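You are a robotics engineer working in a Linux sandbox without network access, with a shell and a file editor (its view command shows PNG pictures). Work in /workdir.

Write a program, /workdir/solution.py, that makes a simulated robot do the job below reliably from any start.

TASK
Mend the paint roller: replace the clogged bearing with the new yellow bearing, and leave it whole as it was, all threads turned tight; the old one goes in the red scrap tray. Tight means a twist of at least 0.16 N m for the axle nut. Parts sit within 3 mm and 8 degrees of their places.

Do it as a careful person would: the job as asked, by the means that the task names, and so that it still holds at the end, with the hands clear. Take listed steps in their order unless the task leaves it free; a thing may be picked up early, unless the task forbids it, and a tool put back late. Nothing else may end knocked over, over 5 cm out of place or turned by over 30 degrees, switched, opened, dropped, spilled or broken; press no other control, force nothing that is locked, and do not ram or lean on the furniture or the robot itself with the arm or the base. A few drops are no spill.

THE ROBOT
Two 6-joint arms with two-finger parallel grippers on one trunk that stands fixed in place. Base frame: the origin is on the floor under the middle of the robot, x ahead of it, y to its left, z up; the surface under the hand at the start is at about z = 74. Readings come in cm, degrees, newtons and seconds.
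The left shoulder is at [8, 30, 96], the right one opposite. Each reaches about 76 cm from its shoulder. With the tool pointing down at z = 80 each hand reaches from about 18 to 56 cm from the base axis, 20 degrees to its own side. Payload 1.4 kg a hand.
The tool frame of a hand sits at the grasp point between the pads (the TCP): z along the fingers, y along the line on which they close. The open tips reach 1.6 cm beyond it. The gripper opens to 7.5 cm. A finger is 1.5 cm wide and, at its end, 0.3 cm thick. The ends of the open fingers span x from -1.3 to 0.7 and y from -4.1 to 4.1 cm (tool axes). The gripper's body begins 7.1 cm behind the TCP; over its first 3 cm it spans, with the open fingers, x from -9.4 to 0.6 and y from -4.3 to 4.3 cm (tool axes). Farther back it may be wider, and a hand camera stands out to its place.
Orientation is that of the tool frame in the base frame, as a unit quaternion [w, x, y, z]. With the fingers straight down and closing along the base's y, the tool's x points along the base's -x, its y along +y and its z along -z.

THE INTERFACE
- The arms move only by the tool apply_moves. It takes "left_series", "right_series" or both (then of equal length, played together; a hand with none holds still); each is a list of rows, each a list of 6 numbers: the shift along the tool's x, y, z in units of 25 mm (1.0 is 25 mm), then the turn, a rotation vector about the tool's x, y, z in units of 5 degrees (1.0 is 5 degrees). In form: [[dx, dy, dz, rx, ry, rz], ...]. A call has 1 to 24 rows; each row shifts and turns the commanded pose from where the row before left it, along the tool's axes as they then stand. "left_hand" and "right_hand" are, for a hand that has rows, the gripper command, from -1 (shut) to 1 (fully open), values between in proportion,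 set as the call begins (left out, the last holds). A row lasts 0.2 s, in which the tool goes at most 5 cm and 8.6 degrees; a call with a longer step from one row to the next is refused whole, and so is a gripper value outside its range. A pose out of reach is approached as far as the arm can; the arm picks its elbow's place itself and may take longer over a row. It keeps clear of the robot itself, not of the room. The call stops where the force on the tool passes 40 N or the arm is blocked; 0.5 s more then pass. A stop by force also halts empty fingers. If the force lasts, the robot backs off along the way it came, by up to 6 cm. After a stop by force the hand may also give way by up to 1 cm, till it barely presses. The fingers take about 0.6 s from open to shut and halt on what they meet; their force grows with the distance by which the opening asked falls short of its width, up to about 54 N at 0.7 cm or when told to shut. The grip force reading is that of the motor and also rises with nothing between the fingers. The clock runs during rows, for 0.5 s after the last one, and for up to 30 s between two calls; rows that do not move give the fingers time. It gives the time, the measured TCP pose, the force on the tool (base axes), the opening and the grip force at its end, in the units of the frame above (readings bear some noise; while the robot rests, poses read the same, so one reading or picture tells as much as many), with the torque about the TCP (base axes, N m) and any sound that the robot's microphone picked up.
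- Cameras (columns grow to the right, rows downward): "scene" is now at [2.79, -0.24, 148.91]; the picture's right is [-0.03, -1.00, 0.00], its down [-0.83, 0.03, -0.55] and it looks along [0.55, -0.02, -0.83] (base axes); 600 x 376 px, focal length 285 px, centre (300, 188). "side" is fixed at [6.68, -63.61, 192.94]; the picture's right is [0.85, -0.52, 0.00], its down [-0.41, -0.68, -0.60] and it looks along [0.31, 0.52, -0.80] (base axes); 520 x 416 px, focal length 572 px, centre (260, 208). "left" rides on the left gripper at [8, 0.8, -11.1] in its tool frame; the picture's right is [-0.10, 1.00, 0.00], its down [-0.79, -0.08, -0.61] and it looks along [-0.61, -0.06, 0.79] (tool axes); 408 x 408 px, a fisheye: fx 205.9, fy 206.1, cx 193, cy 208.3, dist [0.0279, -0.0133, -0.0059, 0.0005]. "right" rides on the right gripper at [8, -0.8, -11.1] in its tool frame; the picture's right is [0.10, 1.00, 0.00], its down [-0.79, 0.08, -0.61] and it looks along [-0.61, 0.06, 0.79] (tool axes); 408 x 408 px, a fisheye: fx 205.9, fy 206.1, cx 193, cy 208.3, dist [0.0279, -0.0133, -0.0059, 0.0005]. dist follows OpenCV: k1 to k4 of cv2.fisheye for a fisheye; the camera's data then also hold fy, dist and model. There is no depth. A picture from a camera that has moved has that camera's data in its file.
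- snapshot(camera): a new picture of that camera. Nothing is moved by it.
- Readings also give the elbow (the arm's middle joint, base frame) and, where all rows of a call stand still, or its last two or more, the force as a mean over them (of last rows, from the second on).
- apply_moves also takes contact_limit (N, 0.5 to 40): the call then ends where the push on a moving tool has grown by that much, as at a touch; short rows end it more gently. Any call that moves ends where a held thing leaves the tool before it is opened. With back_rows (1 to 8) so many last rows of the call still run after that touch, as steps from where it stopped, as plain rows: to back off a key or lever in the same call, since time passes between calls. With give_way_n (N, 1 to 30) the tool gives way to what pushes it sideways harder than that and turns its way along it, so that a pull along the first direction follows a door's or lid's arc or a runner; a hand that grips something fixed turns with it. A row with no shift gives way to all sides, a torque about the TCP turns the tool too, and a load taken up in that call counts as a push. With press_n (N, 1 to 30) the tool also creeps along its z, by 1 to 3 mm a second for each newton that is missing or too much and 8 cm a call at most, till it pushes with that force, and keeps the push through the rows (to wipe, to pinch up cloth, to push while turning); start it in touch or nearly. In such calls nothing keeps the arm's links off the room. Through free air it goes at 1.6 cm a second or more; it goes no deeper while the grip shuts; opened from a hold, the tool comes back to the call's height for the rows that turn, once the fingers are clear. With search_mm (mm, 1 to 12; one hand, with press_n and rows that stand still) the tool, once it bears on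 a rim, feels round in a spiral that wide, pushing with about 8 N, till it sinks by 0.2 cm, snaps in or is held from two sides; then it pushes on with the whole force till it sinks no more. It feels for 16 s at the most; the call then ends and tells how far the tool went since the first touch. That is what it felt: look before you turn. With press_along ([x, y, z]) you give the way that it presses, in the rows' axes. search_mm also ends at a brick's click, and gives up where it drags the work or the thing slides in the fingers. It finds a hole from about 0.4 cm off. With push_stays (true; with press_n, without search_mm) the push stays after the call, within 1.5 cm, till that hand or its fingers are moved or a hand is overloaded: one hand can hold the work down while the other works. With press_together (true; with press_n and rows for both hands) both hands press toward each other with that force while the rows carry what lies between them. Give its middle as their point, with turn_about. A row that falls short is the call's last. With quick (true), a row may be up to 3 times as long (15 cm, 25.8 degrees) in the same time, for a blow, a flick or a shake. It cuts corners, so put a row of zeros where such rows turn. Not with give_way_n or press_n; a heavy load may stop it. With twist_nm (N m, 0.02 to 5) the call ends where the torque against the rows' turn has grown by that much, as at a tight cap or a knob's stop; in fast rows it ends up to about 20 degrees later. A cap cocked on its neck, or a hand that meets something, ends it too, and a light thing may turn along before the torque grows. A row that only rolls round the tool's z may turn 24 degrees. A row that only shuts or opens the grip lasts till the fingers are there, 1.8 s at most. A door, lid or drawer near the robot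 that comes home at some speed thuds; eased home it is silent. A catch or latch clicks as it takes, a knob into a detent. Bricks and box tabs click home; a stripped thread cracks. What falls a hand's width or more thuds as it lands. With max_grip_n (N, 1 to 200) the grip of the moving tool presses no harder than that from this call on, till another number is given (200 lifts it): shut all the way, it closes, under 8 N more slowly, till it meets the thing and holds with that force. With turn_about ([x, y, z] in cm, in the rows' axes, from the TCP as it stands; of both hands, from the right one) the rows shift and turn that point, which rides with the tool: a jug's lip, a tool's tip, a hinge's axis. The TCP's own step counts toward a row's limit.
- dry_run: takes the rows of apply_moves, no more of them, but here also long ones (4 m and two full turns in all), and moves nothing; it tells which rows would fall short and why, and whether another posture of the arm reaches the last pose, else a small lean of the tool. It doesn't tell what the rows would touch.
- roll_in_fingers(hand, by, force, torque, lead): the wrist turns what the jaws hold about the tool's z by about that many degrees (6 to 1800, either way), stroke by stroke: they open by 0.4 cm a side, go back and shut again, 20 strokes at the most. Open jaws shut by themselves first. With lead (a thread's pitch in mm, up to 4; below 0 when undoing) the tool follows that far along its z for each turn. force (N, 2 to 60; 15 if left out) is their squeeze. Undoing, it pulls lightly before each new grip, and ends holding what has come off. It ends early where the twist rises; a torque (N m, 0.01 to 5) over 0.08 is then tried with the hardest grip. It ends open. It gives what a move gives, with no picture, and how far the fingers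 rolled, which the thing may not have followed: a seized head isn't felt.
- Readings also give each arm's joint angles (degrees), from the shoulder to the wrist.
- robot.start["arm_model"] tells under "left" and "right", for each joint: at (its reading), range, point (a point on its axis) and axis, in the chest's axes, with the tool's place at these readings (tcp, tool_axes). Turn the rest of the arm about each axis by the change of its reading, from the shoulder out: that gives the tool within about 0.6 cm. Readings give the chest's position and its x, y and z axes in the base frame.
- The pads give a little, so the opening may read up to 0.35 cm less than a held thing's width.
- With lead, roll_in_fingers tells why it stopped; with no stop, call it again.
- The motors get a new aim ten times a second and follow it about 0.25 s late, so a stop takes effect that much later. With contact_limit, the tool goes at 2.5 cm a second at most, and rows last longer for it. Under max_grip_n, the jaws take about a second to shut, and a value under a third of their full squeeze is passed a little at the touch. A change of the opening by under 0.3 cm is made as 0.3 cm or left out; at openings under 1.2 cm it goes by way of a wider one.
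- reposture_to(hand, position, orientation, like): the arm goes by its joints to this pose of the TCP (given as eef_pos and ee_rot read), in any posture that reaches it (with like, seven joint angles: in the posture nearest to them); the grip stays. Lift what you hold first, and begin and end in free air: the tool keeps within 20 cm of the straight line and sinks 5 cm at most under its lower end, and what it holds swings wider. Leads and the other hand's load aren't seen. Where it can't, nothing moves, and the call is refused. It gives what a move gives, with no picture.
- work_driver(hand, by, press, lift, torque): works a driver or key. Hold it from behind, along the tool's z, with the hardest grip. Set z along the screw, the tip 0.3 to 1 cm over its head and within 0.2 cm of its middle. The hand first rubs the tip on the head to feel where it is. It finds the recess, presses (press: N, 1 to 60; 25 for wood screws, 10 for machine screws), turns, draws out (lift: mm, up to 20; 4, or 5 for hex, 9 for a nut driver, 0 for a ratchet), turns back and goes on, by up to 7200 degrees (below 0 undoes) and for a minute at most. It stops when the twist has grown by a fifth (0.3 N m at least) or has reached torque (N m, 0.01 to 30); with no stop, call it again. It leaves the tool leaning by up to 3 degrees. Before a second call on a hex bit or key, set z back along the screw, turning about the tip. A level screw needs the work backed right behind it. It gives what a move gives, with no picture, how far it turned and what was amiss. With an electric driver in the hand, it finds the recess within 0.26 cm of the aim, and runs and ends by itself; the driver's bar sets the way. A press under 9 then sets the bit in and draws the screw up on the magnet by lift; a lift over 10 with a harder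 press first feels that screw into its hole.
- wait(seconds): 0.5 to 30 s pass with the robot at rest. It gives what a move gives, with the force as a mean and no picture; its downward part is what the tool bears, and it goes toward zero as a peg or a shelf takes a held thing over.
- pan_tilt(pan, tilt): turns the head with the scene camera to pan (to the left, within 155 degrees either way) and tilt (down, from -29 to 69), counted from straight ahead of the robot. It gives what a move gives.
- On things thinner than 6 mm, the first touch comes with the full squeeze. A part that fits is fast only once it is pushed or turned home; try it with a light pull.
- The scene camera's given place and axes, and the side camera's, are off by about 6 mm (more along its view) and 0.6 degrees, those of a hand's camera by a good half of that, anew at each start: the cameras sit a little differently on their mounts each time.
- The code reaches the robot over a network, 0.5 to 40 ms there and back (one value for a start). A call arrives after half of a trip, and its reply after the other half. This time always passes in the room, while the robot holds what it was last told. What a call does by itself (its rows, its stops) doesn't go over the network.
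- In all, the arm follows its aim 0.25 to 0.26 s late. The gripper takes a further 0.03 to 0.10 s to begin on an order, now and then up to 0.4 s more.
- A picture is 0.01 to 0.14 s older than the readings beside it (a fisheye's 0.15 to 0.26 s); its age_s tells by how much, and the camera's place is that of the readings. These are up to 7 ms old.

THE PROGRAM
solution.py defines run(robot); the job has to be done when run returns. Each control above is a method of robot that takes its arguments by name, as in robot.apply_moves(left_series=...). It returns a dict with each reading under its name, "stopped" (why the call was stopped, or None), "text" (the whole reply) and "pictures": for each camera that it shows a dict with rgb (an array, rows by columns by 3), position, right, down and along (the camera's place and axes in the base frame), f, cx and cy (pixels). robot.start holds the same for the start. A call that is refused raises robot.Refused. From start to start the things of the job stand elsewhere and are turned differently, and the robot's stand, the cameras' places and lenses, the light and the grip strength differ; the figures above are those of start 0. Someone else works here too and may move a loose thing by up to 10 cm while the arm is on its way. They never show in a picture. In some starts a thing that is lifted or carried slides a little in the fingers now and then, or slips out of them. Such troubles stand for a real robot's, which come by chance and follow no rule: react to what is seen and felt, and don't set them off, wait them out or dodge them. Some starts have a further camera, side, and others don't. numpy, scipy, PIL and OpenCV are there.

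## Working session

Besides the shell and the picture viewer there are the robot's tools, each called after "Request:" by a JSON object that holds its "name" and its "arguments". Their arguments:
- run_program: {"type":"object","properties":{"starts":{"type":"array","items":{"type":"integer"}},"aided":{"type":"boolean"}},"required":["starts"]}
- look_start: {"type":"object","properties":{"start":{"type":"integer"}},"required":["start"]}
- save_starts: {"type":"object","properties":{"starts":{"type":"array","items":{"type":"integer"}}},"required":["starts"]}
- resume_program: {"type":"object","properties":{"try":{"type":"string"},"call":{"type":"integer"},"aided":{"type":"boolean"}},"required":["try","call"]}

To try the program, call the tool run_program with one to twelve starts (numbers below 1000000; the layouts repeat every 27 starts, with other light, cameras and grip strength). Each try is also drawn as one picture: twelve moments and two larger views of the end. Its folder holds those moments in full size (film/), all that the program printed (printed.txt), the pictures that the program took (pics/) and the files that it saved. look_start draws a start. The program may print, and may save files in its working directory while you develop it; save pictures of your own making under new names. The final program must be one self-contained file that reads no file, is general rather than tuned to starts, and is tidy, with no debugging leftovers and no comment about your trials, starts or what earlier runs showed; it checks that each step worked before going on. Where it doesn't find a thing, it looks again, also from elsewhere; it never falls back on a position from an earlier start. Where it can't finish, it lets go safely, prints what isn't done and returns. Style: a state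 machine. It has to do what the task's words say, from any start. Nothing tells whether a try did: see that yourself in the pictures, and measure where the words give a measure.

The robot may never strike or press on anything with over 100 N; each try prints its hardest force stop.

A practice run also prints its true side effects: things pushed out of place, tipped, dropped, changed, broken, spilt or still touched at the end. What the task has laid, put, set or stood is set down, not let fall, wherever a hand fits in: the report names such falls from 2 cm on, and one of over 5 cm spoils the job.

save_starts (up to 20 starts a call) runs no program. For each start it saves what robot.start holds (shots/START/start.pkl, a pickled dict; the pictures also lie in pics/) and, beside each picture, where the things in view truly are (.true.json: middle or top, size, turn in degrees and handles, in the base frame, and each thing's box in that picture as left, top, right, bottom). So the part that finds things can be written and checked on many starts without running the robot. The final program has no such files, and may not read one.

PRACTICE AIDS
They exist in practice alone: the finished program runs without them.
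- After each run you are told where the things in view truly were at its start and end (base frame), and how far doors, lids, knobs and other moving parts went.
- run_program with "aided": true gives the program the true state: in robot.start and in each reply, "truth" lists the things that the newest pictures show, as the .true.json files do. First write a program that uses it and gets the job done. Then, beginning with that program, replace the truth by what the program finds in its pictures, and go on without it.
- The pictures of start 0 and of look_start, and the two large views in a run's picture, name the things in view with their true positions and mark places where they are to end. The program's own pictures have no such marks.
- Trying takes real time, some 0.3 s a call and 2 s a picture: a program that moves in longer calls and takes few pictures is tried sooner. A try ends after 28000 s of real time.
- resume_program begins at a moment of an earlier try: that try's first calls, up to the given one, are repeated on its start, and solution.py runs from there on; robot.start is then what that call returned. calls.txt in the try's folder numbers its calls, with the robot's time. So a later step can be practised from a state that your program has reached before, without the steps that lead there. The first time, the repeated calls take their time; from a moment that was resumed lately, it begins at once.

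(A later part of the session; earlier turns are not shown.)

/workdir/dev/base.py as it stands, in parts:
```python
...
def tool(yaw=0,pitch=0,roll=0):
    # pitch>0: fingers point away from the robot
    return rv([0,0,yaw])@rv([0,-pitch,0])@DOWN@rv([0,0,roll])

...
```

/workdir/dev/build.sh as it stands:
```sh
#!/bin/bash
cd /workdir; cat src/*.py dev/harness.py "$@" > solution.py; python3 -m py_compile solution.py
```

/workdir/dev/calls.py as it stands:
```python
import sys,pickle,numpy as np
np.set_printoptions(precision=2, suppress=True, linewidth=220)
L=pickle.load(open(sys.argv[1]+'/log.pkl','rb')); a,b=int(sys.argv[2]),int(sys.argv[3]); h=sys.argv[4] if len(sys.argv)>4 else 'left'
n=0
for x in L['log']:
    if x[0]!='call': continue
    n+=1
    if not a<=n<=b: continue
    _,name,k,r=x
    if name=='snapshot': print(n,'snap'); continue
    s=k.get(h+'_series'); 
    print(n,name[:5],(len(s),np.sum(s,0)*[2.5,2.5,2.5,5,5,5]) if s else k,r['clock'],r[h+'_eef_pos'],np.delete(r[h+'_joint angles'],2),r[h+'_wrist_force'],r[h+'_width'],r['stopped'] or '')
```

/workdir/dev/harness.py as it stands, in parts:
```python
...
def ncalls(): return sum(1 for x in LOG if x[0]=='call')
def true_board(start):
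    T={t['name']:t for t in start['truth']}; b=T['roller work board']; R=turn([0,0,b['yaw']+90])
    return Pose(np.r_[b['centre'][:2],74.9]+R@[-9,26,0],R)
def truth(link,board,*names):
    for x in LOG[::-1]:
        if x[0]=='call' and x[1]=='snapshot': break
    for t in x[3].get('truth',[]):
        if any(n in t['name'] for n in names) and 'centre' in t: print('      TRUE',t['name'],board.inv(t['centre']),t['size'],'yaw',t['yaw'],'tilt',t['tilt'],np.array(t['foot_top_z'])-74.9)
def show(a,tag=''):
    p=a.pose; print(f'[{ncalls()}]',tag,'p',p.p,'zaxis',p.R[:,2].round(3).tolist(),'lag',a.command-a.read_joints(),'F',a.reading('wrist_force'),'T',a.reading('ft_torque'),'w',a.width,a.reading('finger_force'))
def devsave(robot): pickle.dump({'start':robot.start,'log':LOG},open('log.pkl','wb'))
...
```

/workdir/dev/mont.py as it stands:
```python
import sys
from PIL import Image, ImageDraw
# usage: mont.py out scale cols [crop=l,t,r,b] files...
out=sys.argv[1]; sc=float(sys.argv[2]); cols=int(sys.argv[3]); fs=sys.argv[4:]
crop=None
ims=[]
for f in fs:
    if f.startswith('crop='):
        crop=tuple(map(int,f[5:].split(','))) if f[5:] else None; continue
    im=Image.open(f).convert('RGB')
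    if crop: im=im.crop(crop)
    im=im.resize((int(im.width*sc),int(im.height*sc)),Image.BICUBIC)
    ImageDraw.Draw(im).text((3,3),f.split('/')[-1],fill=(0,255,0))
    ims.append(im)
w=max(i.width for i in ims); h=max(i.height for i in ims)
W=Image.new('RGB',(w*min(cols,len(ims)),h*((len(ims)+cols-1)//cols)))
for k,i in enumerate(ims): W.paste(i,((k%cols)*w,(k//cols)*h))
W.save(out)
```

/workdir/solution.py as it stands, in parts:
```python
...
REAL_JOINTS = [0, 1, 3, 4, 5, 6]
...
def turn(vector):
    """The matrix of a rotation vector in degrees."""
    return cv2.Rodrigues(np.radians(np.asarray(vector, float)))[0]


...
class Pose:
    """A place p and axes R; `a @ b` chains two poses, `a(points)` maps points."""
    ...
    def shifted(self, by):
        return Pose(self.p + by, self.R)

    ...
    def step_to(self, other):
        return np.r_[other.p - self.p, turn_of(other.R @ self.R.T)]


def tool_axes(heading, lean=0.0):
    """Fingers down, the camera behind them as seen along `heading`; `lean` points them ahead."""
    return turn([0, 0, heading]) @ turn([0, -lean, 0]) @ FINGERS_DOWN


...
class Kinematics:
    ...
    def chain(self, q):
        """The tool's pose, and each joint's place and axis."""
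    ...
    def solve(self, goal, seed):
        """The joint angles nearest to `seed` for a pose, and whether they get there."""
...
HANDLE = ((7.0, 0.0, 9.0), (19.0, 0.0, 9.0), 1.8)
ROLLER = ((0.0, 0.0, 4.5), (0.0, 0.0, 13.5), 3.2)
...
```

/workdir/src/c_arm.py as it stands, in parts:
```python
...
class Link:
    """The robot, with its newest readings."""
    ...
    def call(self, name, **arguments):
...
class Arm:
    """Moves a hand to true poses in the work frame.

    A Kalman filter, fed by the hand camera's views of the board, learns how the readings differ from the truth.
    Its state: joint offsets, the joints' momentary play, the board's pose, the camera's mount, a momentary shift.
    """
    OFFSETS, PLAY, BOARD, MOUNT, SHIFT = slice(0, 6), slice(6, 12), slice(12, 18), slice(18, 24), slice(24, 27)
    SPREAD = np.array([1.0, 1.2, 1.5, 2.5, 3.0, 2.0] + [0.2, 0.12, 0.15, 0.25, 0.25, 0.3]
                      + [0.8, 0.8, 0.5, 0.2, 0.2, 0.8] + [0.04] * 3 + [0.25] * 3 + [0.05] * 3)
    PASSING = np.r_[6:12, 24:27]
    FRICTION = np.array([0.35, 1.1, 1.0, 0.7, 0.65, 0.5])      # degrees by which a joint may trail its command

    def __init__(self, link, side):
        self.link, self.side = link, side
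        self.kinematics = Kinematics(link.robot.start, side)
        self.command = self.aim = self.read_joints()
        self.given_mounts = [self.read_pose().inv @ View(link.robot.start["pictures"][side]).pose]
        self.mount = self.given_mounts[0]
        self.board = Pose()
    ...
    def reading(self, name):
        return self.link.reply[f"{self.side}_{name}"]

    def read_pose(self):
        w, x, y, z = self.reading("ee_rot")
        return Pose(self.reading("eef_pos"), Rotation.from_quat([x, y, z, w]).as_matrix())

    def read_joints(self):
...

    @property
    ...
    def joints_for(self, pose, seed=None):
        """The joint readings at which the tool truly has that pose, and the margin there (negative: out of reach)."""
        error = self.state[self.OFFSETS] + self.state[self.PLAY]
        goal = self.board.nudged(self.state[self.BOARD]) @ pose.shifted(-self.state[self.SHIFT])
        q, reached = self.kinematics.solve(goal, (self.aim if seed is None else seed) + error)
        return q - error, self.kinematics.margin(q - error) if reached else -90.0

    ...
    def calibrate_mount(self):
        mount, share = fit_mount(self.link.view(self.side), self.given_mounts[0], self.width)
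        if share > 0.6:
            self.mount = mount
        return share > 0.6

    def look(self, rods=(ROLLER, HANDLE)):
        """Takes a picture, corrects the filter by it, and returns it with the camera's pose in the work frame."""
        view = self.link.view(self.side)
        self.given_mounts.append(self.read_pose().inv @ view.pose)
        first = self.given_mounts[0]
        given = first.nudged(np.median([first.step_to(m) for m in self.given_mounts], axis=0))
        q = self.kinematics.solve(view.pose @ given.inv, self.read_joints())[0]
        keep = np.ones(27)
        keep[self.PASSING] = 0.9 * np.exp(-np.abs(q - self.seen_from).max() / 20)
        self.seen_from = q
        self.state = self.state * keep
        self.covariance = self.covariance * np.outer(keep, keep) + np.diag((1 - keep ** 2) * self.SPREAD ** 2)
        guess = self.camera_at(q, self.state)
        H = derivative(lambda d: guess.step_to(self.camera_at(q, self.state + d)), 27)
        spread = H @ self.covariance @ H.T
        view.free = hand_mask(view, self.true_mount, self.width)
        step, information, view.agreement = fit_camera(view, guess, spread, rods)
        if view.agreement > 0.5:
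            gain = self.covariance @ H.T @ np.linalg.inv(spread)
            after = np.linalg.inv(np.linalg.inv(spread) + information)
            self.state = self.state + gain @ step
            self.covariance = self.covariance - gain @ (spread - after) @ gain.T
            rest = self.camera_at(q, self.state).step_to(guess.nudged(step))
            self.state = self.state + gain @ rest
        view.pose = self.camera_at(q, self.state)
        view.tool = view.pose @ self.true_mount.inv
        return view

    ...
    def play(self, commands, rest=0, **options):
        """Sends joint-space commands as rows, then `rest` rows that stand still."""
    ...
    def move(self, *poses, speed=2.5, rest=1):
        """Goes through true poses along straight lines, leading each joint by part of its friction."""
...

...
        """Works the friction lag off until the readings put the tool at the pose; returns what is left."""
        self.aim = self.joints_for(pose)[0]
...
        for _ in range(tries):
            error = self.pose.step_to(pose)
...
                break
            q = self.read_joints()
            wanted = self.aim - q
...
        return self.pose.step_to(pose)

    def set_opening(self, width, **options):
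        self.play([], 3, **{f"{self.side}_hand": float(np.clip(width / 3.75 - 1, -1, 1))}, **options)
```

```bash
cd /workdir; head -n 22 runs/006_start10/printed.txt
```

```text
ramp
 0.00 [-0.2   0.06 -0.36 -0.22  0.05  0.06] [ 0.2  -0.06  0.36  0.22 -0.05 -0.06]
 0.25 [-0.09  0.18 -0.38 -0.08  0.15  0.05] [ 0.19  0.09  0.68  0.25  0.03  0.08]
 0.50 [-0.01  0.21  0.01  0.2   0.2   0.13] [ 0.21  0.34  0.59  0.15  0.15  0.12]
 0.75 [ 0.14  0.22  0.46  0.19  0.16  0.17] [ 0.16  0.6   0.44  0.34  0.36  0.21]
 1.00 [ 0.22  0.59  0.52  0.48  0.44  0.13] [ 0.18  0.51  0.68  0.22  0.26  0.37]
 1.25 [ 0.5   0.79  0.96  0.69  0.83  0.4 ] [ 0.    0.59  0.54  0.18  0.05  0.23]
 1.50 [ 0.47  1.07  1.38  0.79  0.74  0.62] [ 0.13  0.58  0.42  0.26  0.31  0.13]
 1.75 [ 0.65  1.33  1.6   0.91  1.02  0.56] [ 0.05  0.59  0.5   0.31  0.2   0.32]
 2.00 [ 0.52  1.7   1.75  1.2   1.05  0.79] [ 0.28  0.5   0.65  0.2   0.35  0.21]
 1.75 [ 0.63  1.68  1.9   1.08  1.05  0.9 ] [ 0.07  0.25  0.2   0.15  0.17 -0.02]
 1.50 [ 0.51  1.59  2.01  1.06  1.05  0.89] [ 0.09  0.06 -0.21 -0.01 -0.   -0.14]
 1.25 [ 0.58  1.66  1.52  0.9   1.    0.84] [-0.08 -0.28 -0.02 -0.03 -0.13 -0.22]
 1.00 [ 0.49  1.68  1.42  0.98  1.    0.87] [-0.09 -0.58 -0.22 -0.28 -0.3  -0.37]
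 0.75 [ 0.41  1.59  1.16  0.87  1.05  0.68] [-0.11 -0.77 -0.26 -0.34 -0.52 -0.3 ]
 0.50 [ 0.27  1.38  0.99  0.63  0.65  0.53] [-0.07 -0.83 -0.39 -0.28 -0.3  -0.28]
 0.25 [ 0.26  1.34  0.61  0.68  0.45  0.28] [-0.16 -1.07 -0.31 -0.5  -0.28 -0.16]
 0.00 [ 0.18  1.33  0.16  0.65  0.16  0.32] [-0.18 -1.33 -0.16 -0.65 -0.16 -0.32]
-0.25 [ 0.19  1.01 -0.15  0.49  0.35  0.32] [-0.29 -1.29 -0.15 -0.66 -0.53 -0.45]
-0.50 [-0.15  0.68 -0.42  0.37  0.06  0.11] [-0.05 -1.23 -0.18 -0.72 -0.41 -0.36]
-0.75 [-0.15  0.31 -0.61  0.11 -0.1  -0.  ] [-0.15 -1.14 -0.29 -0.64 -0.43 -0.37]
-1.00 [-0.19  0.02 -0.95 -0.2  -0.36 -0.26] [-0.21 -1.12 -0.25 -0.5  -0.34 -0.24]
```

```bash
cd /workdir; ls src dev runs
python3 - <<'E'
import re
s=open('/workdir/src/c_arm.py').read()
a=s.index('    def settle('); b=s.index('    def set_opening')
s=s[:a]+'''    def settle(self, pose, within=0.05, height=0.1, tries=10):
        """Works the friction lag off until the readings put the tool at the pose; returns what is left."""
        self.aim = self.joints_for(pose)[0]
        gain = np.full(6, 0.8)
        for _ in range(tries):
            error = self.pose.step_to(pose)
            if np.hypot(*error[:2]) < within and abs(error[2]) < height and np.linalg.norm(error[3:]) < 0.4 + 4 * within:
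                break
            q = self.read_joints()
            wanted = self.aim - q
            step = np.clip(gain * wanted, -0.3 * self.FRICTION - abs(wanted), 0.3 * self.FRICTION + abs(wanted))
            self.play([q + np.clip(self.command + step - q, -2.5 * self.FRICTION, 2.5 * self.FRICTION)])
            left = (self.aim - self.read_joints()) * np.sign(wanted)
            gain = np.where((left > 0.7 * abs(wanted)) & (left > 0.08), np.minimum(1.6 * gain, 2.5), 0.7)
        return self.pose.step_to(pose)

'''+s[b:]
s=s.replace('''        return self.kinematics.solve(self.read_pose(), np.array(self.reading("joint angles"))[REAL_JOINTS])[0]
''','''        """The joint angles, sharpened by the tool's place, which is read more finely."""
        q = np.array(self.reading("joint angles"))[REAL_JOINTS]
        pose, points, axes = self.kinematics.chain(q)
        J = np.vstack([np.radians(np.cross(axes, pose.p - points)).T * 8, axes.T])
        error = pose.step_to(self.read_pose()) * [8, 8, 8, 1, 1, 1]
        return q + np.linalg.solve(J.T @ J + np.eye(6), J.T @ error)
''')
s=s.replace("FRICTION = np.array([0.45, 1.2, 1.3, 0.9, 0.8, 0.6])","FRICTION = np.array([0.35, 1.1, 1.0, 0.7, 0.65, 0.5])")
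open('/workdir/src/c_arm.py','w').write(s)
E
cat >> dev/harness.py <<'E'
def begin(robot,side='left'):
    link=Link(robot); B=true_board(robot.start)
    a=Arm(link,side); a.board=B
    p=a.pose; a.move(p.shifted([-3,0,7]))
    print('mount',a.calibrate_mount(),a.given_mounts[0].step_to(a.mount))
    d=B.R.T@(B.p-a.kinematics.points[0]); hd=np.degrees(np.arctan2(d[1],d[0]))
    for pos,h,l in (((-3,0,22),0,15),((-2,0,21),50,12),((-2,0,21),-50,12),((-2,0,20),0,8)):
        P=Pose(pos,turn([0,0,hd])@turn([0,-l,0])@tool_axes(h))
        a.move(P); b=a.pose; v=a.look()
    print('state',v.agreement,a.state[:6])
    return link,B,a,hd
def servo(a,P,n=2,rods=(ROLLER,HANDLE),**k):
    for i in range(n):
        n0=ncalls(); e=a.settle(P,**k); n1=ncalls(); v=a.look(rods); print('   servo',n1-n0,e,'seen',v.tool.step_to(P),round(v.agreement,2))
    return v
def brief(r,side='left'): print('   ',[l for l in r['text'].split('\n') if not l.startswith(('right' if side=='left' else 'left','chest','head')) and 'elbow' not in l])
E
cat > dev/e5.py <<'E'
def run(robot):
    try:
        link,B,a,hd=begin(robot)
        P=Pose((0,0,18),tool_axes(hd)); a.move(P); servo(a,P)
        a.set_opening(3.6)
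        P=Pose((0,0,16.15),tool_axes(hd)); a.move(P,speed=.4); servo(a,P)
        for k in range(5):
            P=Pose((0,0,16.15+.05*k),tool_axes(hd-60)); a.move(P); servo(a,P,1)
            a.set_opening(0,max_grip_n=25); a.play([],3); show(a,'shut')
            for h in (-55,-50,-40,0,60):
                P=Pose(P.p,tool_axes(hd+h)); a.move(P,speed=1.5); show(a,f'turn {h}') if k==0 or h==60 else 0
            v=a.look(); truth(link,B,'nut')
            a.set_opening(3.6)
    except Exception: traceback.print_exc()
    finally: devsave(robot)
E
dev/build.sh dev/e5.py
```

```text
dev:
base.py
build.sh
calls.py
cam.py
e1.py
e2.py
e3.py
e4.py
fit0.py
harness.py
kin.py
mont.py

runs:
003_start3
004_start10
004_start3
005_start10
006_start10

src:
a_geom.py
b_board.py
c_arm.py
```

Request:
{"name": "run_program", "arguments": {"starts": [10], "aided": true}}

```text
start 10: the program ran to its end; ended at 140 s after 112 calls; force stops 0; side effects: none; picture: runs/007_start10/film.png
truly, at the start (base frame, cm): new yellow bearing middle [43.2, 0.7, 75.7], turned 127.0 degrees; short roller sleeve middle [43.0, 23.0, 83.3], turned -90.0 degrees; black end bearing middle [43.0, 23.0, 88.3], turned -90.0 degrees; axle nut middle [43.0, 23.0, 89.7], turned -90.0 degrees; clogged bearing middle [43.0, 23.0, 78.7], turned -90.0 degrees; roller scrap top [51.0, -28.5, 75.3], turned -90.0 degrees; red scrap tray middle [51.0, -28.5, 76.0], turned -90.0 degrees; clamped roller frame middle [50.7, 23.0, 82.6], turned -90.0 degrees; roller work board middle [52.0, -3.0, 74.4], turned -90.0 degrees; wax pot middle [74.7, 32.0, 77.1], turned -90.0 degrees; green touch-up pot middle [74.7, 24.0, 77.5], turned -90.0 degrees
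truly, at the end (base frame, cm): new yellow bearing middle [43.2, 0.7, 75.7], turned 127.0 degrees; short roller sleeve middle [43.0, 23.0, 83.3], turned -90.0 degrees; black end bearing middle [43.0, 23.0, 88.3], turned -93.0 degrees; axle nut middle [43.0, 23.0, 89.9], turned 144.0 degrees; clogged bearing middle [43.0, 23.0, 78.7], turned -90.0 degrees; roller scrap top [51.0, -28.5, 75.3], turned -90.0 degrees; clamped roller frame middle [50.8, 23.0, 82.6], turned -90.0 degrees; red scrap tray middle [51.0, -28.5, 76.0], turned -90.0 degrees; roller work board middle [52.0, -3.0, 74.4], turned -90.0 degrees; green touch-up pot middle [74.7, 24.0, 77.5], turned -90.0 degrees; wax pot middle [74.7, 32.0, 77.1], turned -90.0 degrees; orange touch-up pot middle [84.7, 24.0, 77.5], turned -90.0 degrees; blue touch-up pot middle [84.7, 32.0, 77.5], turned -90.0 degrees
0.13  0.22 16.07] zaxis [-0.009, 0.006, -1.0] lag [-0.18  0.62 -0.83  0.08 -0.6   1.91] F [-5.7, 0.8, -0.3] T [0.03, 0.13, -0.27] w 2.45 22.6
[35] turn 0 p [-0.16  0.11 16.07] zaxis [-0.009, 0.003, -1.0] lag [-0.16  0.54 -0.69  0.12 -0.44  0.63] F [-5.1, 1.3, 0.2] T [0.0, -0.03, -0.06] w 2.45 22.9
[36] turn 60 p [-0.04  0.11 16.13] zaxis [-0.009, -0.002, -1.0] lag [-0.04 -1.12  1.19 -1.02 -0.24  1.08] F [3.7, 0.4, 0.4] T [-0.08, -0.16, -0.09] w 2.45 22.7
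      TRUE axle nut [ 0.   0.  14.8] [2.7, 2.7, 1.5] yaw 25.0 tilt 0 [14.1 15.6]
   servo 10 [ 0.11  0.01  0.02 -0.17 -0.11 -0.03] seen [ 0.03 -0.12  0.03 -0.11 -0.05 -0.43] 0.95
[52] shut p [-0.16  0.07 16.17] zaxis [-0.005, -0.0, -1.0] lag [ 0.04 -0.33  0.39 -0.29 -0.2  -0.24] F [-0.5, 1.0, -0.4] T [-0.03, -0.03, 0.02] w 2.58 22.0
[57] turn 60 p [-0.01  0.12 16.2 ] zaxis [-0.002, 0.003, -1.0] lag [-0.13 -0.77  0.79 -0.6  -0.53  0.83] F [3.6, 0.3, 1.6] T [0.01, -0.04, -0.06] w 2.58 22.0
      TRUE axle nut [ 0.   0.  14.9] [2.7, 2.7, 1.5] yaw 145.0 tilt 0 [14.1 15.6]
   servo 7 [-0.03  0.01 -0.02 -0.11  0.19  0.  ] seen [-0.1   0.01 -0.01  0.05  0.21 -0.12] 0.96
[70] shut p [-0.03 -0.03 16.35] zaxis [-0.002, -0.005, -1.0] lag [ 0.03 -0.18 -0.01 -0.58 -0.22 -0.05] F [-3.6, 1.2, -0.1] T [0.06, -0.12, 0.0] w 2.56 21.6
[75] turn 60 p [ 0.04  0.08 16.38] zaxis [0.004, 0.003, -1.0] lag [-0.18 -0.51  0.73 -0.47 -0.44  0.71] F [2.5, 0.2, 1.1] T [-0.07, -0.09, -0.09] w 2.53 21.5
      TRUE axle nut [ 0.   0.  14.9] [2.7, 2.7, 1.5] yaw -101.0 tilt 0 [14.2 15.7]
   servo 4 [ 0.04 -0.    0.06 -0.06 -0.07  0.15] seen [-0.01  0.07  0.11  0.15 -0.12  0.13] 0.96
[85] shut p [ 0.01 -0.12 16.25] zaxis [0.0, -0.006, -1.0] lag [-0.04 -0.99  0.35 -0.52  0.18 -0.02] F [3.7, -0.6, 0.0] T [0.0, 0.09, 0.03] w 2.51 20.3
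[90] turn 60 p [ 0.16  0.14 16.29] zaxis [-0.002, 0.001, -1.0] lag [-0.04 -1.2   1.38 -0.82  0.04  0.82] F [4.5, 0.2, 0.0] T [-0.13, -0.1, -0.07] w 2.43 22.2
      TRUE axle nut [ 0.  0. 15.] [2.7, 2.7, 1.5] yaw 24.0 tilt 0 [14.2 15.7]
   servo 9 [ 0.03 -0.01 -0.08  0.03 -0.03 -0.01] seen [-0.03 -0.03 -0.11  0.05  0.12 -0.03] 0.95
[105] shut p [-0.08  0.05 16.38] zaxis [-0.001, 0.001, -1.0] lag [-0.08  0.46  0.73 -0.46 -0.5   0.25] F [0.7, -1.1, 2.6] T [-0.03, 0.05, 0.0] w 2.6 21.0
[110] turn 60 p [-0.02  0.03 16.45] zaxis [-0.007, 0.0, -1.0] lag [-0.22 -1.12  1.48 -1.26 -0.35  1.14] F [2.8, -0.6, -1.0] T [0.01, -0.15, -0.05] w 2.6 21.2
      TRUE axle nut [ 0.  0. 15.] [2.7, 2.7, 1.5] yaw 144.0 tilt 0 [14.3 15.8]
```

```bash
cd /workdir; head -n 16 $(ls -d runs/* | tail -1)/printed.txt
```

```text
mount True [ 0.13  0.21 -0.42  0.16  0.22 -0.06]
state 0.9277566539923955 [ 0.33 -0.31  0.11  0.49  1.07 -0.5 ]
   servo 2 [-0.02  0.04 -0.09 -0.05 -0.37 -0.09] seen [-0.13  0.08 -0.09  0.03 -0.11 -0.19] 0.94
   servo 4 [ 0.01 -0.04 -0.    0.08  0.    0.09] seen [ 0.12 -0.1   0.04 -0.   -0.31  0.03] 0.94
   servo 2 [ 0.03 -0.03  0.04  0.09  0.16 -0.14] seen [-0.01 -0.06 -0.04  0.12  0.24 -0.19] 0.95
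   servo 0 [-0.02 -0.02 -0.04  0.14  0.25 -0.17] seen [-0.02 -0.07 -0.04  0.13  0.24 -0.18] 0.96
   servo 2 [ 0.03 -0.    0.02  0.02  0.15 -0.01] seen [-0.03 -0.09  0.06 -0.05  0.08 -0.12] 0.95
[31] shut p [-0.07  0.07 16.11] zaxis [0.001, 0.0, -1.0] lag [-0.08 -1.1   0.38 -0.53 -0.25 -0.45] F [4.9, -1.3, 0.1] T [0.08, 0.12, 0.15] w 2.47 21.2
[32] turn -55 p [-0.12  0.19 16.08] zaxis [-0.01, 0.003, -1.0] lag [-0.08 -0.02 -0.68 -0.07 -0.41  1.49] F [-6.3, 2.2, 0.7] T [-0.02, -0.21, -0.3] w 2.45 23.1
[33] turn -50 p [-0.12  0.21 16.07] zaxis [-0.012, 0.008, -1.0] lag [-0.2   0.51 -0.68 -0.13 -0.62  2.21] F [-7.4, 1.1, -0.2] T [-0.1, -0.15, -0.37] w 2.45 22.4
[34] turn -40 p [-0.13  0.22 16.07] zaxis [-0.009, 0.006, -1.0] lag [-0.18  0.62 -0.83  0.08 -0.6   1.91] F [-5.7, 0.8, -0.3] T [0.03, 0.13, -0.27] w 2.45 22.6
[35] turn 0 p [-0.16  0.11 16.07] zaxis [-0.009, 0.003, -1.0] lag [-0.16  0.54 -0.69  0.12 -0.44  0.63] F [-5.1, 1.3, 0.2] T [0.0, -0.03, -0.06] w 2.45 22.9
[36] turn 60 p [-0.04  0.11 16.13] zaxis [-0.009, -0.002, -1.0] lag [-0.04 -1.12  1.19 -1.02 -0.24  1.08] F [3.7, 0.4, 0.4] T [-0.08, -0.16, -0.09] w 2.45 22.7
      TRUE axle nut [ 0.   0.  14.8] [2.7, 2.7, 1.5] yaw 25.0 tilt 0 [14.1 15.6]
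   servo 10 [ 0.11  0.01  0.02 -0.17 -0.11 -0.03] seen [ 0.03 -0.12  0.03 -0.11 -0.05 -0.43] 0.95
[52] shut p [-0.16  0.07 16.17] zaxis [-0.005, -0.0, -1.0] lag [ 0.04 -0.33  0.39 -0.29 -0.2  -0.24] F [-0.5, 1.0, -0.4] T [-0.03, -0.03, 0.02] w 2.58 22.0
```

```bash
cd /workdir
cat >> dev/harness.py <<'E'
import builtins
_out=open('out.txt','w')
def print(*a,**k): builtins.print(*a,**k,file=_out,flush=True)
def pexc(): print(traceback.format_exc())
E
python3 - <<'E'
s=open('/workdir/src/c_arm.py').read()
s=s.replace('''        view = self.link.view(self.side)
        self.given_mounts''','''        self.link.call("wait", seconds=0.5)
        view = self.link.view(self.side)
        self.given_mounts''')
open('/workdir/src/c_arm.py','w').write(s)
E
cat > dev/e6.py <<'E'
def at(x,y,z,h,l=0): return Pose((x,y,z),tool_axes(h,l))
def undo_nut(link,B,a,hd):
        P=at(0,0,18,hd); a.move(P); servo(a,P,1)
        a.set_opening(3.6)
        z=16.15
        for k in range(26):
            P=at(0,0,z,hd-75); a.move(P); a.settle(P,within=.1) if k else servo(a,P,2)
            a.set_opening(0,max_grip_n=25); a.play([],1)
            z+=.0625; P=at(0,0,z,hd+75); a.move(P,speed=2); p0=a.pose.p
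            a.move(P.shifted([0,0,.7]),speed=.4); rise=a.pose.p-p0
            v=a.look(); print(k,'rise',rise,v.tool.p,'F',a.reading('wrist_force'),a.width); truth(link,B,'nut')
            if rise[2]>.45: break
            a.move(P)
            a.set_opening(3.6)
        return P
def run(robot):
    try:
        link,B,a,hd=begin(robot)
        P=undo_nut(link,B,a,hd)
        for dz in (1.2,1.8,2.6):
            a.move(P.shifted([0,0,dz]),speed=.4); v=a.look(); show(a); truth(link,B,'nut','black')
        a.move(at(0,0,20,hd,5)); a.look()
        a.move(at(-2,-10,20,hd-10,5),at(-2,-10,6,hd-10)); a.look(); truth(link,B,'nut')
        P=at(-2,-10,2.5,hd-10); a.move(P); servo(a,P,1); truth(link,B,'nut')
        for z in (2.2,2.0,1.8,1.6):
            a.move(at(-2,-10,z,hd-10),speed=.3); show(a)
        a.look(); truth(link,B,'nut')
        a.set_opening(4.5); a.move(at(-2,-10,6,hd-10)); a.look(); truth(link,B,'nut')
        a.move(at(-2,-10,20,hd-10,5),at(0,0,19,hd)); a.set_opening(6); a.look()
        a.move(at(-1,0,18,hd,30)); a.look()
    except Exception: pexc()
    finally: devsave(robot)
E
dev/build.sh dev/e6.py
```

```text
(no output)
```

Request:
{"name": "run_program", "arguments": {"starts": [10], "aided": true}}

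```text
start 10: the program ran to its end; ended at 416 s after 327 calls; force stops 0; side effects: none; picture: runs/008_start10/film.png
truly, at the start (base frame, cm): new yellow bearing middle [43.2, 0.7, 75.7], turned 127.0 degrees; short roller sleeve middle [43.0, 23.0, 83.3], turned -90.0 degrees; black end bearing middle [43.0, 23.0, 88.3], turned -90.0 degrees; axle nut middle [43.0, 23.0, 89.7], turned -90.0 degrees; clogged bearing middle [43.0, 23.0, 78.7], turned -90.0 degrees; roller scrap top [51.0, -28.5, 75.3], turned -90.0 degrees; red scrap tray middle [51.0, -28.5, 76.0], turned -90.0 degrees; clamped roller frame middle [50.7, 23.0, 82.6], turned -90.0 degrees; roller work board middle [52.0, -3.0, 74.4], turned -90.0 degrees; wax pot middle [74.7, 32.0, 77.1], turned -90.0 degrees; green touch-up pot middle [74.7, 24.0, 77.5], turned -90.0 degrees
truly, at the end (base frame, cm): new yellow bearing middle [43.2, 0.7, 75.7], turned 127.0 degrees; short roller sleeve middle [43.0, 23.1, 83.3], turned -90.0 degrees; black end bearing middle [43.0, 23.1, 88.3], turned -90.0 degrees; axle nut middle [43.0, 23.1, 90.4], turned 15.0 degrees; clogged bearing middle [43.0, 23.1, 78.7], turned -90.0 degrees; roller scrap top [51.0, -28.5, 75.3], turned -90.0 degrees; red scrap tray middle [51.0, -28.5, 76.0], turned -90.0 degrees; clamped roller frame middle [50.8, 23.0, 82.6], turned -90.0 degrees; roller work board middle [52.0, -3.0, 74.4], turned -90.0 degrees; green touch-up pot middle [74.7, 24.0, 77.5], turned -90.0 degrees; wax pot middle [74.7, 32.0, 77.1], turned -90.0 degrees; orange touch-up pot middle [84.7, 24.0, 77.5], turned -90.0 degrees
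```

```bash
cd /workdir; R=$(ls -d runs/* | tail -1); cut -c1-200 $R/out.txt; python3 dev/mont.py tmp/m.png 2 4 crop=100,90,300,290 $(ls $R/pics/*left.png | tail -11 | sed -n '1,5p;8p;10,11p')
```

```text
mount True [ 0.13  0.22 -0.41  0.16  0.2  -0.05]
state 0.9318181818181818 [ 0.34 -0.36  0.16  0.54  1.09 -0.5 ]
   servo 10 [-0.05 -0.01  0.05 -0.01  0.05  0.01] seen [-0.09 -0.06  0.11  0.12  0.1  -0.24] 0.94
   servo 2 [ 0.04 -0.   -0.03  0.1   0.05  0.28] seen [-0.02 -0.07  0.02  0.06  0.02  0.04] 0.94
   servo 0 [-0.   -0.03  0.02  0.07  0.09  0.06] seen [-0.03 -0.06  0.01  0.05  0.03  0.07] 0.96
0 rise [-0.17 -0.03  0.07] [ 0.03  0.2  16.22] F [-5.2, 0.3, -8.0] 2.41
      TRUE axle nut [ 0.   0.  14.8] [2.7, 2.7, 1.5] yaw 40.0 tilt 0 [14.1 15.6]
1 rise [-0.11  0.02  0.06] [-0.11 -0.05 16.36] F [-3.2, 0.0, -5.4] 2.56
      TRUE axle nut [ 0.   0.  14.9] [2.7, 2.7, 1.5] yaw -172.0 tilt 0 [14.1 15.6]
2 rise [-0.1  -0.06  0.04] [-0.06  0.03 16.53] F [-4.6, 0.6, -7.3] 2.6
      TRUE axle nut [ 0.   0.  14.9] [2.7, 2.7, 1.5] yaw -22.0 tilt 0 [14.2 15.7]
3 rise [-0.11 -0.07  0.06] [-0.09 -0.09 16.4 ] F [-6.6, -0.1, -8.7] 2.45
      TRUE axle nut [ 0.  0. 15.] [2.7, 2.7, 1.5] yaw 131.0 tilt 0 [14.3 15.8]
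4 rise [-0.11  0.03  0.08] [-0.12 -0.07 16.5 ] F [-5.7, -0.3, -8.8] 2.55
      TRUE axle nut [ 0.   0.  15.1] [2.7, 2.7, 1.5] yaw -84.0 tilt 0 [14.3 15.8]
5 rise [-0.09 -0.03  0.03] [-0.15 -0.18 16.68] F [-4.1, -0.7, -7.0] 2.6
      TRUE axle nut [ 0.   0.  15.1] [2.7, 2.7, 1.5] yaw 65.0 tilt 0 [14.4 15.9]
6 rise [-0.11  0.02  0.07] [-0.06 -0.04 16.67] F [-6.2, -0.3, -7.0] 2.45
      TRUE axle nut [ 0.   0.1 15.2] [2.7, 2.7, 1.5] yaw -140.0 tilt 0 [14.4 15.9]
7 rise [-0.09 -0.07  0.13] [ 0.09  0.18 16.38] F [-3.6, 0.2, -3.6] 2.43
      TRUE axle nut [ 0.1  0.1 15.3] [2.7, 2.7, 1.5] yaw -3.0 tilt 0 [14.5 16. ]
8 rise [-0.   -0.07  0.23] [ 0.1   0.   16.78] F [-5.9, 0.9, -9.9] 2.56
      TRUE axle nut [ 0.1  0.1 15.4] [2.7, 2.7, 1.5] yaw 143.0 tilt 1 [14.7 16.2]
9 rise [-0.06 -0.05  0.04] [-0.1  -0.1  17.62] F [-6.9, 0.7, -6.4] 2.43
      TRUE axle nut [ 0.   0.1 15.3] [2.7, 2.7, 1.5] yaw -49.0 tilt 0 [14.6 16.1]
10 rise [-0.08 -0.09  0.05] [ 0.06  0.15 17.43] F [-7.9, 0.2, -7.6] 2.41
      TRUE axle nut [ 0.   0.1 15.4] [2.7, 2.7, 1.5] yaw 86.0 tilt 0 [14.6 16.1]
11 rise [-0.1  -0.14  0.06] [ 0.09  0.21 17.47] F [-4.3, 1.3, -6.0] 2.53
      TRUE axle nut [ 0.   0.1 15.4] [2.7, 2.7, 1.5] yaw -132.0 tilt 0 [14.7 16.2]
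12 rise [-0.04 -0.03  0.06] [ 0.1   0.25 17.8 ] F [-6.7, 0.9, -4.6] 2.58
      TRUE axle nut [ 0.   0.1 15.5] [2.7, 2.7, 1.5] yaw 14.0 tilt 0 [14.7 16.2]
13 rise [ 0.28 -0.13  0.46] [ 0.48 -0.27 18.41] F [-0.9, 0.2, -2.0] 0.0
      TRUE axle nut [ 0.   0.1 15.5] [2.7, 2.7, 1.5] yaw 15.0 tilt 0 [14.7 16.2]
[285]  p [ 0.72 -0.3  19.06] zaxis [0.012, -0.002, -1.0] lag [-0.51 -1.59  2.69 -1.24 -0.04 -0.04] F [-1.6, -0.1, -2.3] T [-0.01, -0.01, -0.05] w 0.0 0.1
      TRUE black end bearing [ 0.   0.1 13.4] [4.7, 4.7, 1.1] yaw -90.0 tilt 0 [12.9 14. ]
      TRUE axle nut [ 0.   0.1 15.5] [2.7, 2.7, 1.5] yaw 15.0 tilt 0 [14.7 16.2]
[288]  p [ 0.66 -0.19 19.47] zaxis [0.009, -0.001, -1.0] lag [-0.4  -1.64  2.32 -1.04  0.01 -0.33] F [-2.1, 0.9, -1.8] T [-0.01, -0.06, 0.03] w 0.0 0.1
      TRUE black end bearing [ 0.   0.1 13.4] [4.7, 4.7, 1.1] yaw -90.0 tilt 0 [12.9 14. ]
      TRUE axle nut [ 0.   0.1 15.5] [2.7, 2.7, 1.5] yaw 15.0 tilt 0 [14.7 16.2]
[291]  p [ 0.72 -0.21 20.33] zaxis [0.011, -0.002, -1.0] lag [-0.36 -1.77  2.63 -1.08  0.03 -0.56] F [-1.4, -1.0, -1.7] T [0.02, -0.04, -0.02] w 0.0 0.1
      TRUE black end bearing [ 0.   0.1 13.4] [4.7, 4.7, 1.1] yaw -90.0 tilt 0 [12.9 14. ]
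      TRUE axle nut [ 0.   0.1 15.5] [2.7, 2.7, 1.5] yaw 15.0 tilt 0 [14.7 16.2]
      TRUE axle nut [ 0.   0.1 15.5] [2.7, 2.7, 1.5] yaw 15.0 tilt 0 [14.7 16.2]
   servo 10 [-0.54  0.27 -0.78  0.18  0.36  0.14] seen [-0.56  0.15 -0.78  0.11  0.33 -0.06] 0.76
      TRUE axle nut [ 0.   0.1 15.5] [2.7, 2.7, 1.5] yaw 15.0 tilt 0 [14.7 16.2]
[311]  p [ -1.46 -10.26   3.17] zaxis [0.007, -0.003, -1.0] lag [ 0.2  -0.14  2.69 -2.31 -0.36  0.03] F [-2.4, 1.8, 1.3] T [0.01, 0.04, 0.03] w 0.0 0.1
[312]  p [ -1.38 -10.32   2.69] zaxis [0.011, -0.004, -1.0] lag [ 0.14  0.32  2.5  -1.64 -0.41  0.06] F [-0.1, 0.5, 1.5] T [0.0, 0.02, -0.02] w 0.0 0.1
[313]  p [ -1.66 -10.19   2.08] zaxis [-0.002, -0.002, -1.0] lag [ 0.16  0.14  2.32 -1.68 -0.24  0.14] F [-3.1, 2.7, 1.5] T [0.02, 0.0, -0.01] w 0.0 0.1
[314]  p [ -1.7  -10.14   1.93] zaxis [-0.004, 0.0, -1.0] lag [ 0.2   0.1   2.36 -1.92 -0.15  0.17] F [-0.9, 1.2, 2.2] T [0.02, -0.01, 0.0] w 0.0 0.1
      TRUE axle nut [ 0.   0.1 15.5] [2.7, 2.7, 1.5] yaw 15.0 tilt 0 [14.7 16.2]
      TRUE axle nut [ 0.   0.1 15.5] [2.7, 2.7, 1.5] yaw 15.0 tilt 0 [14.7 16.2]
```

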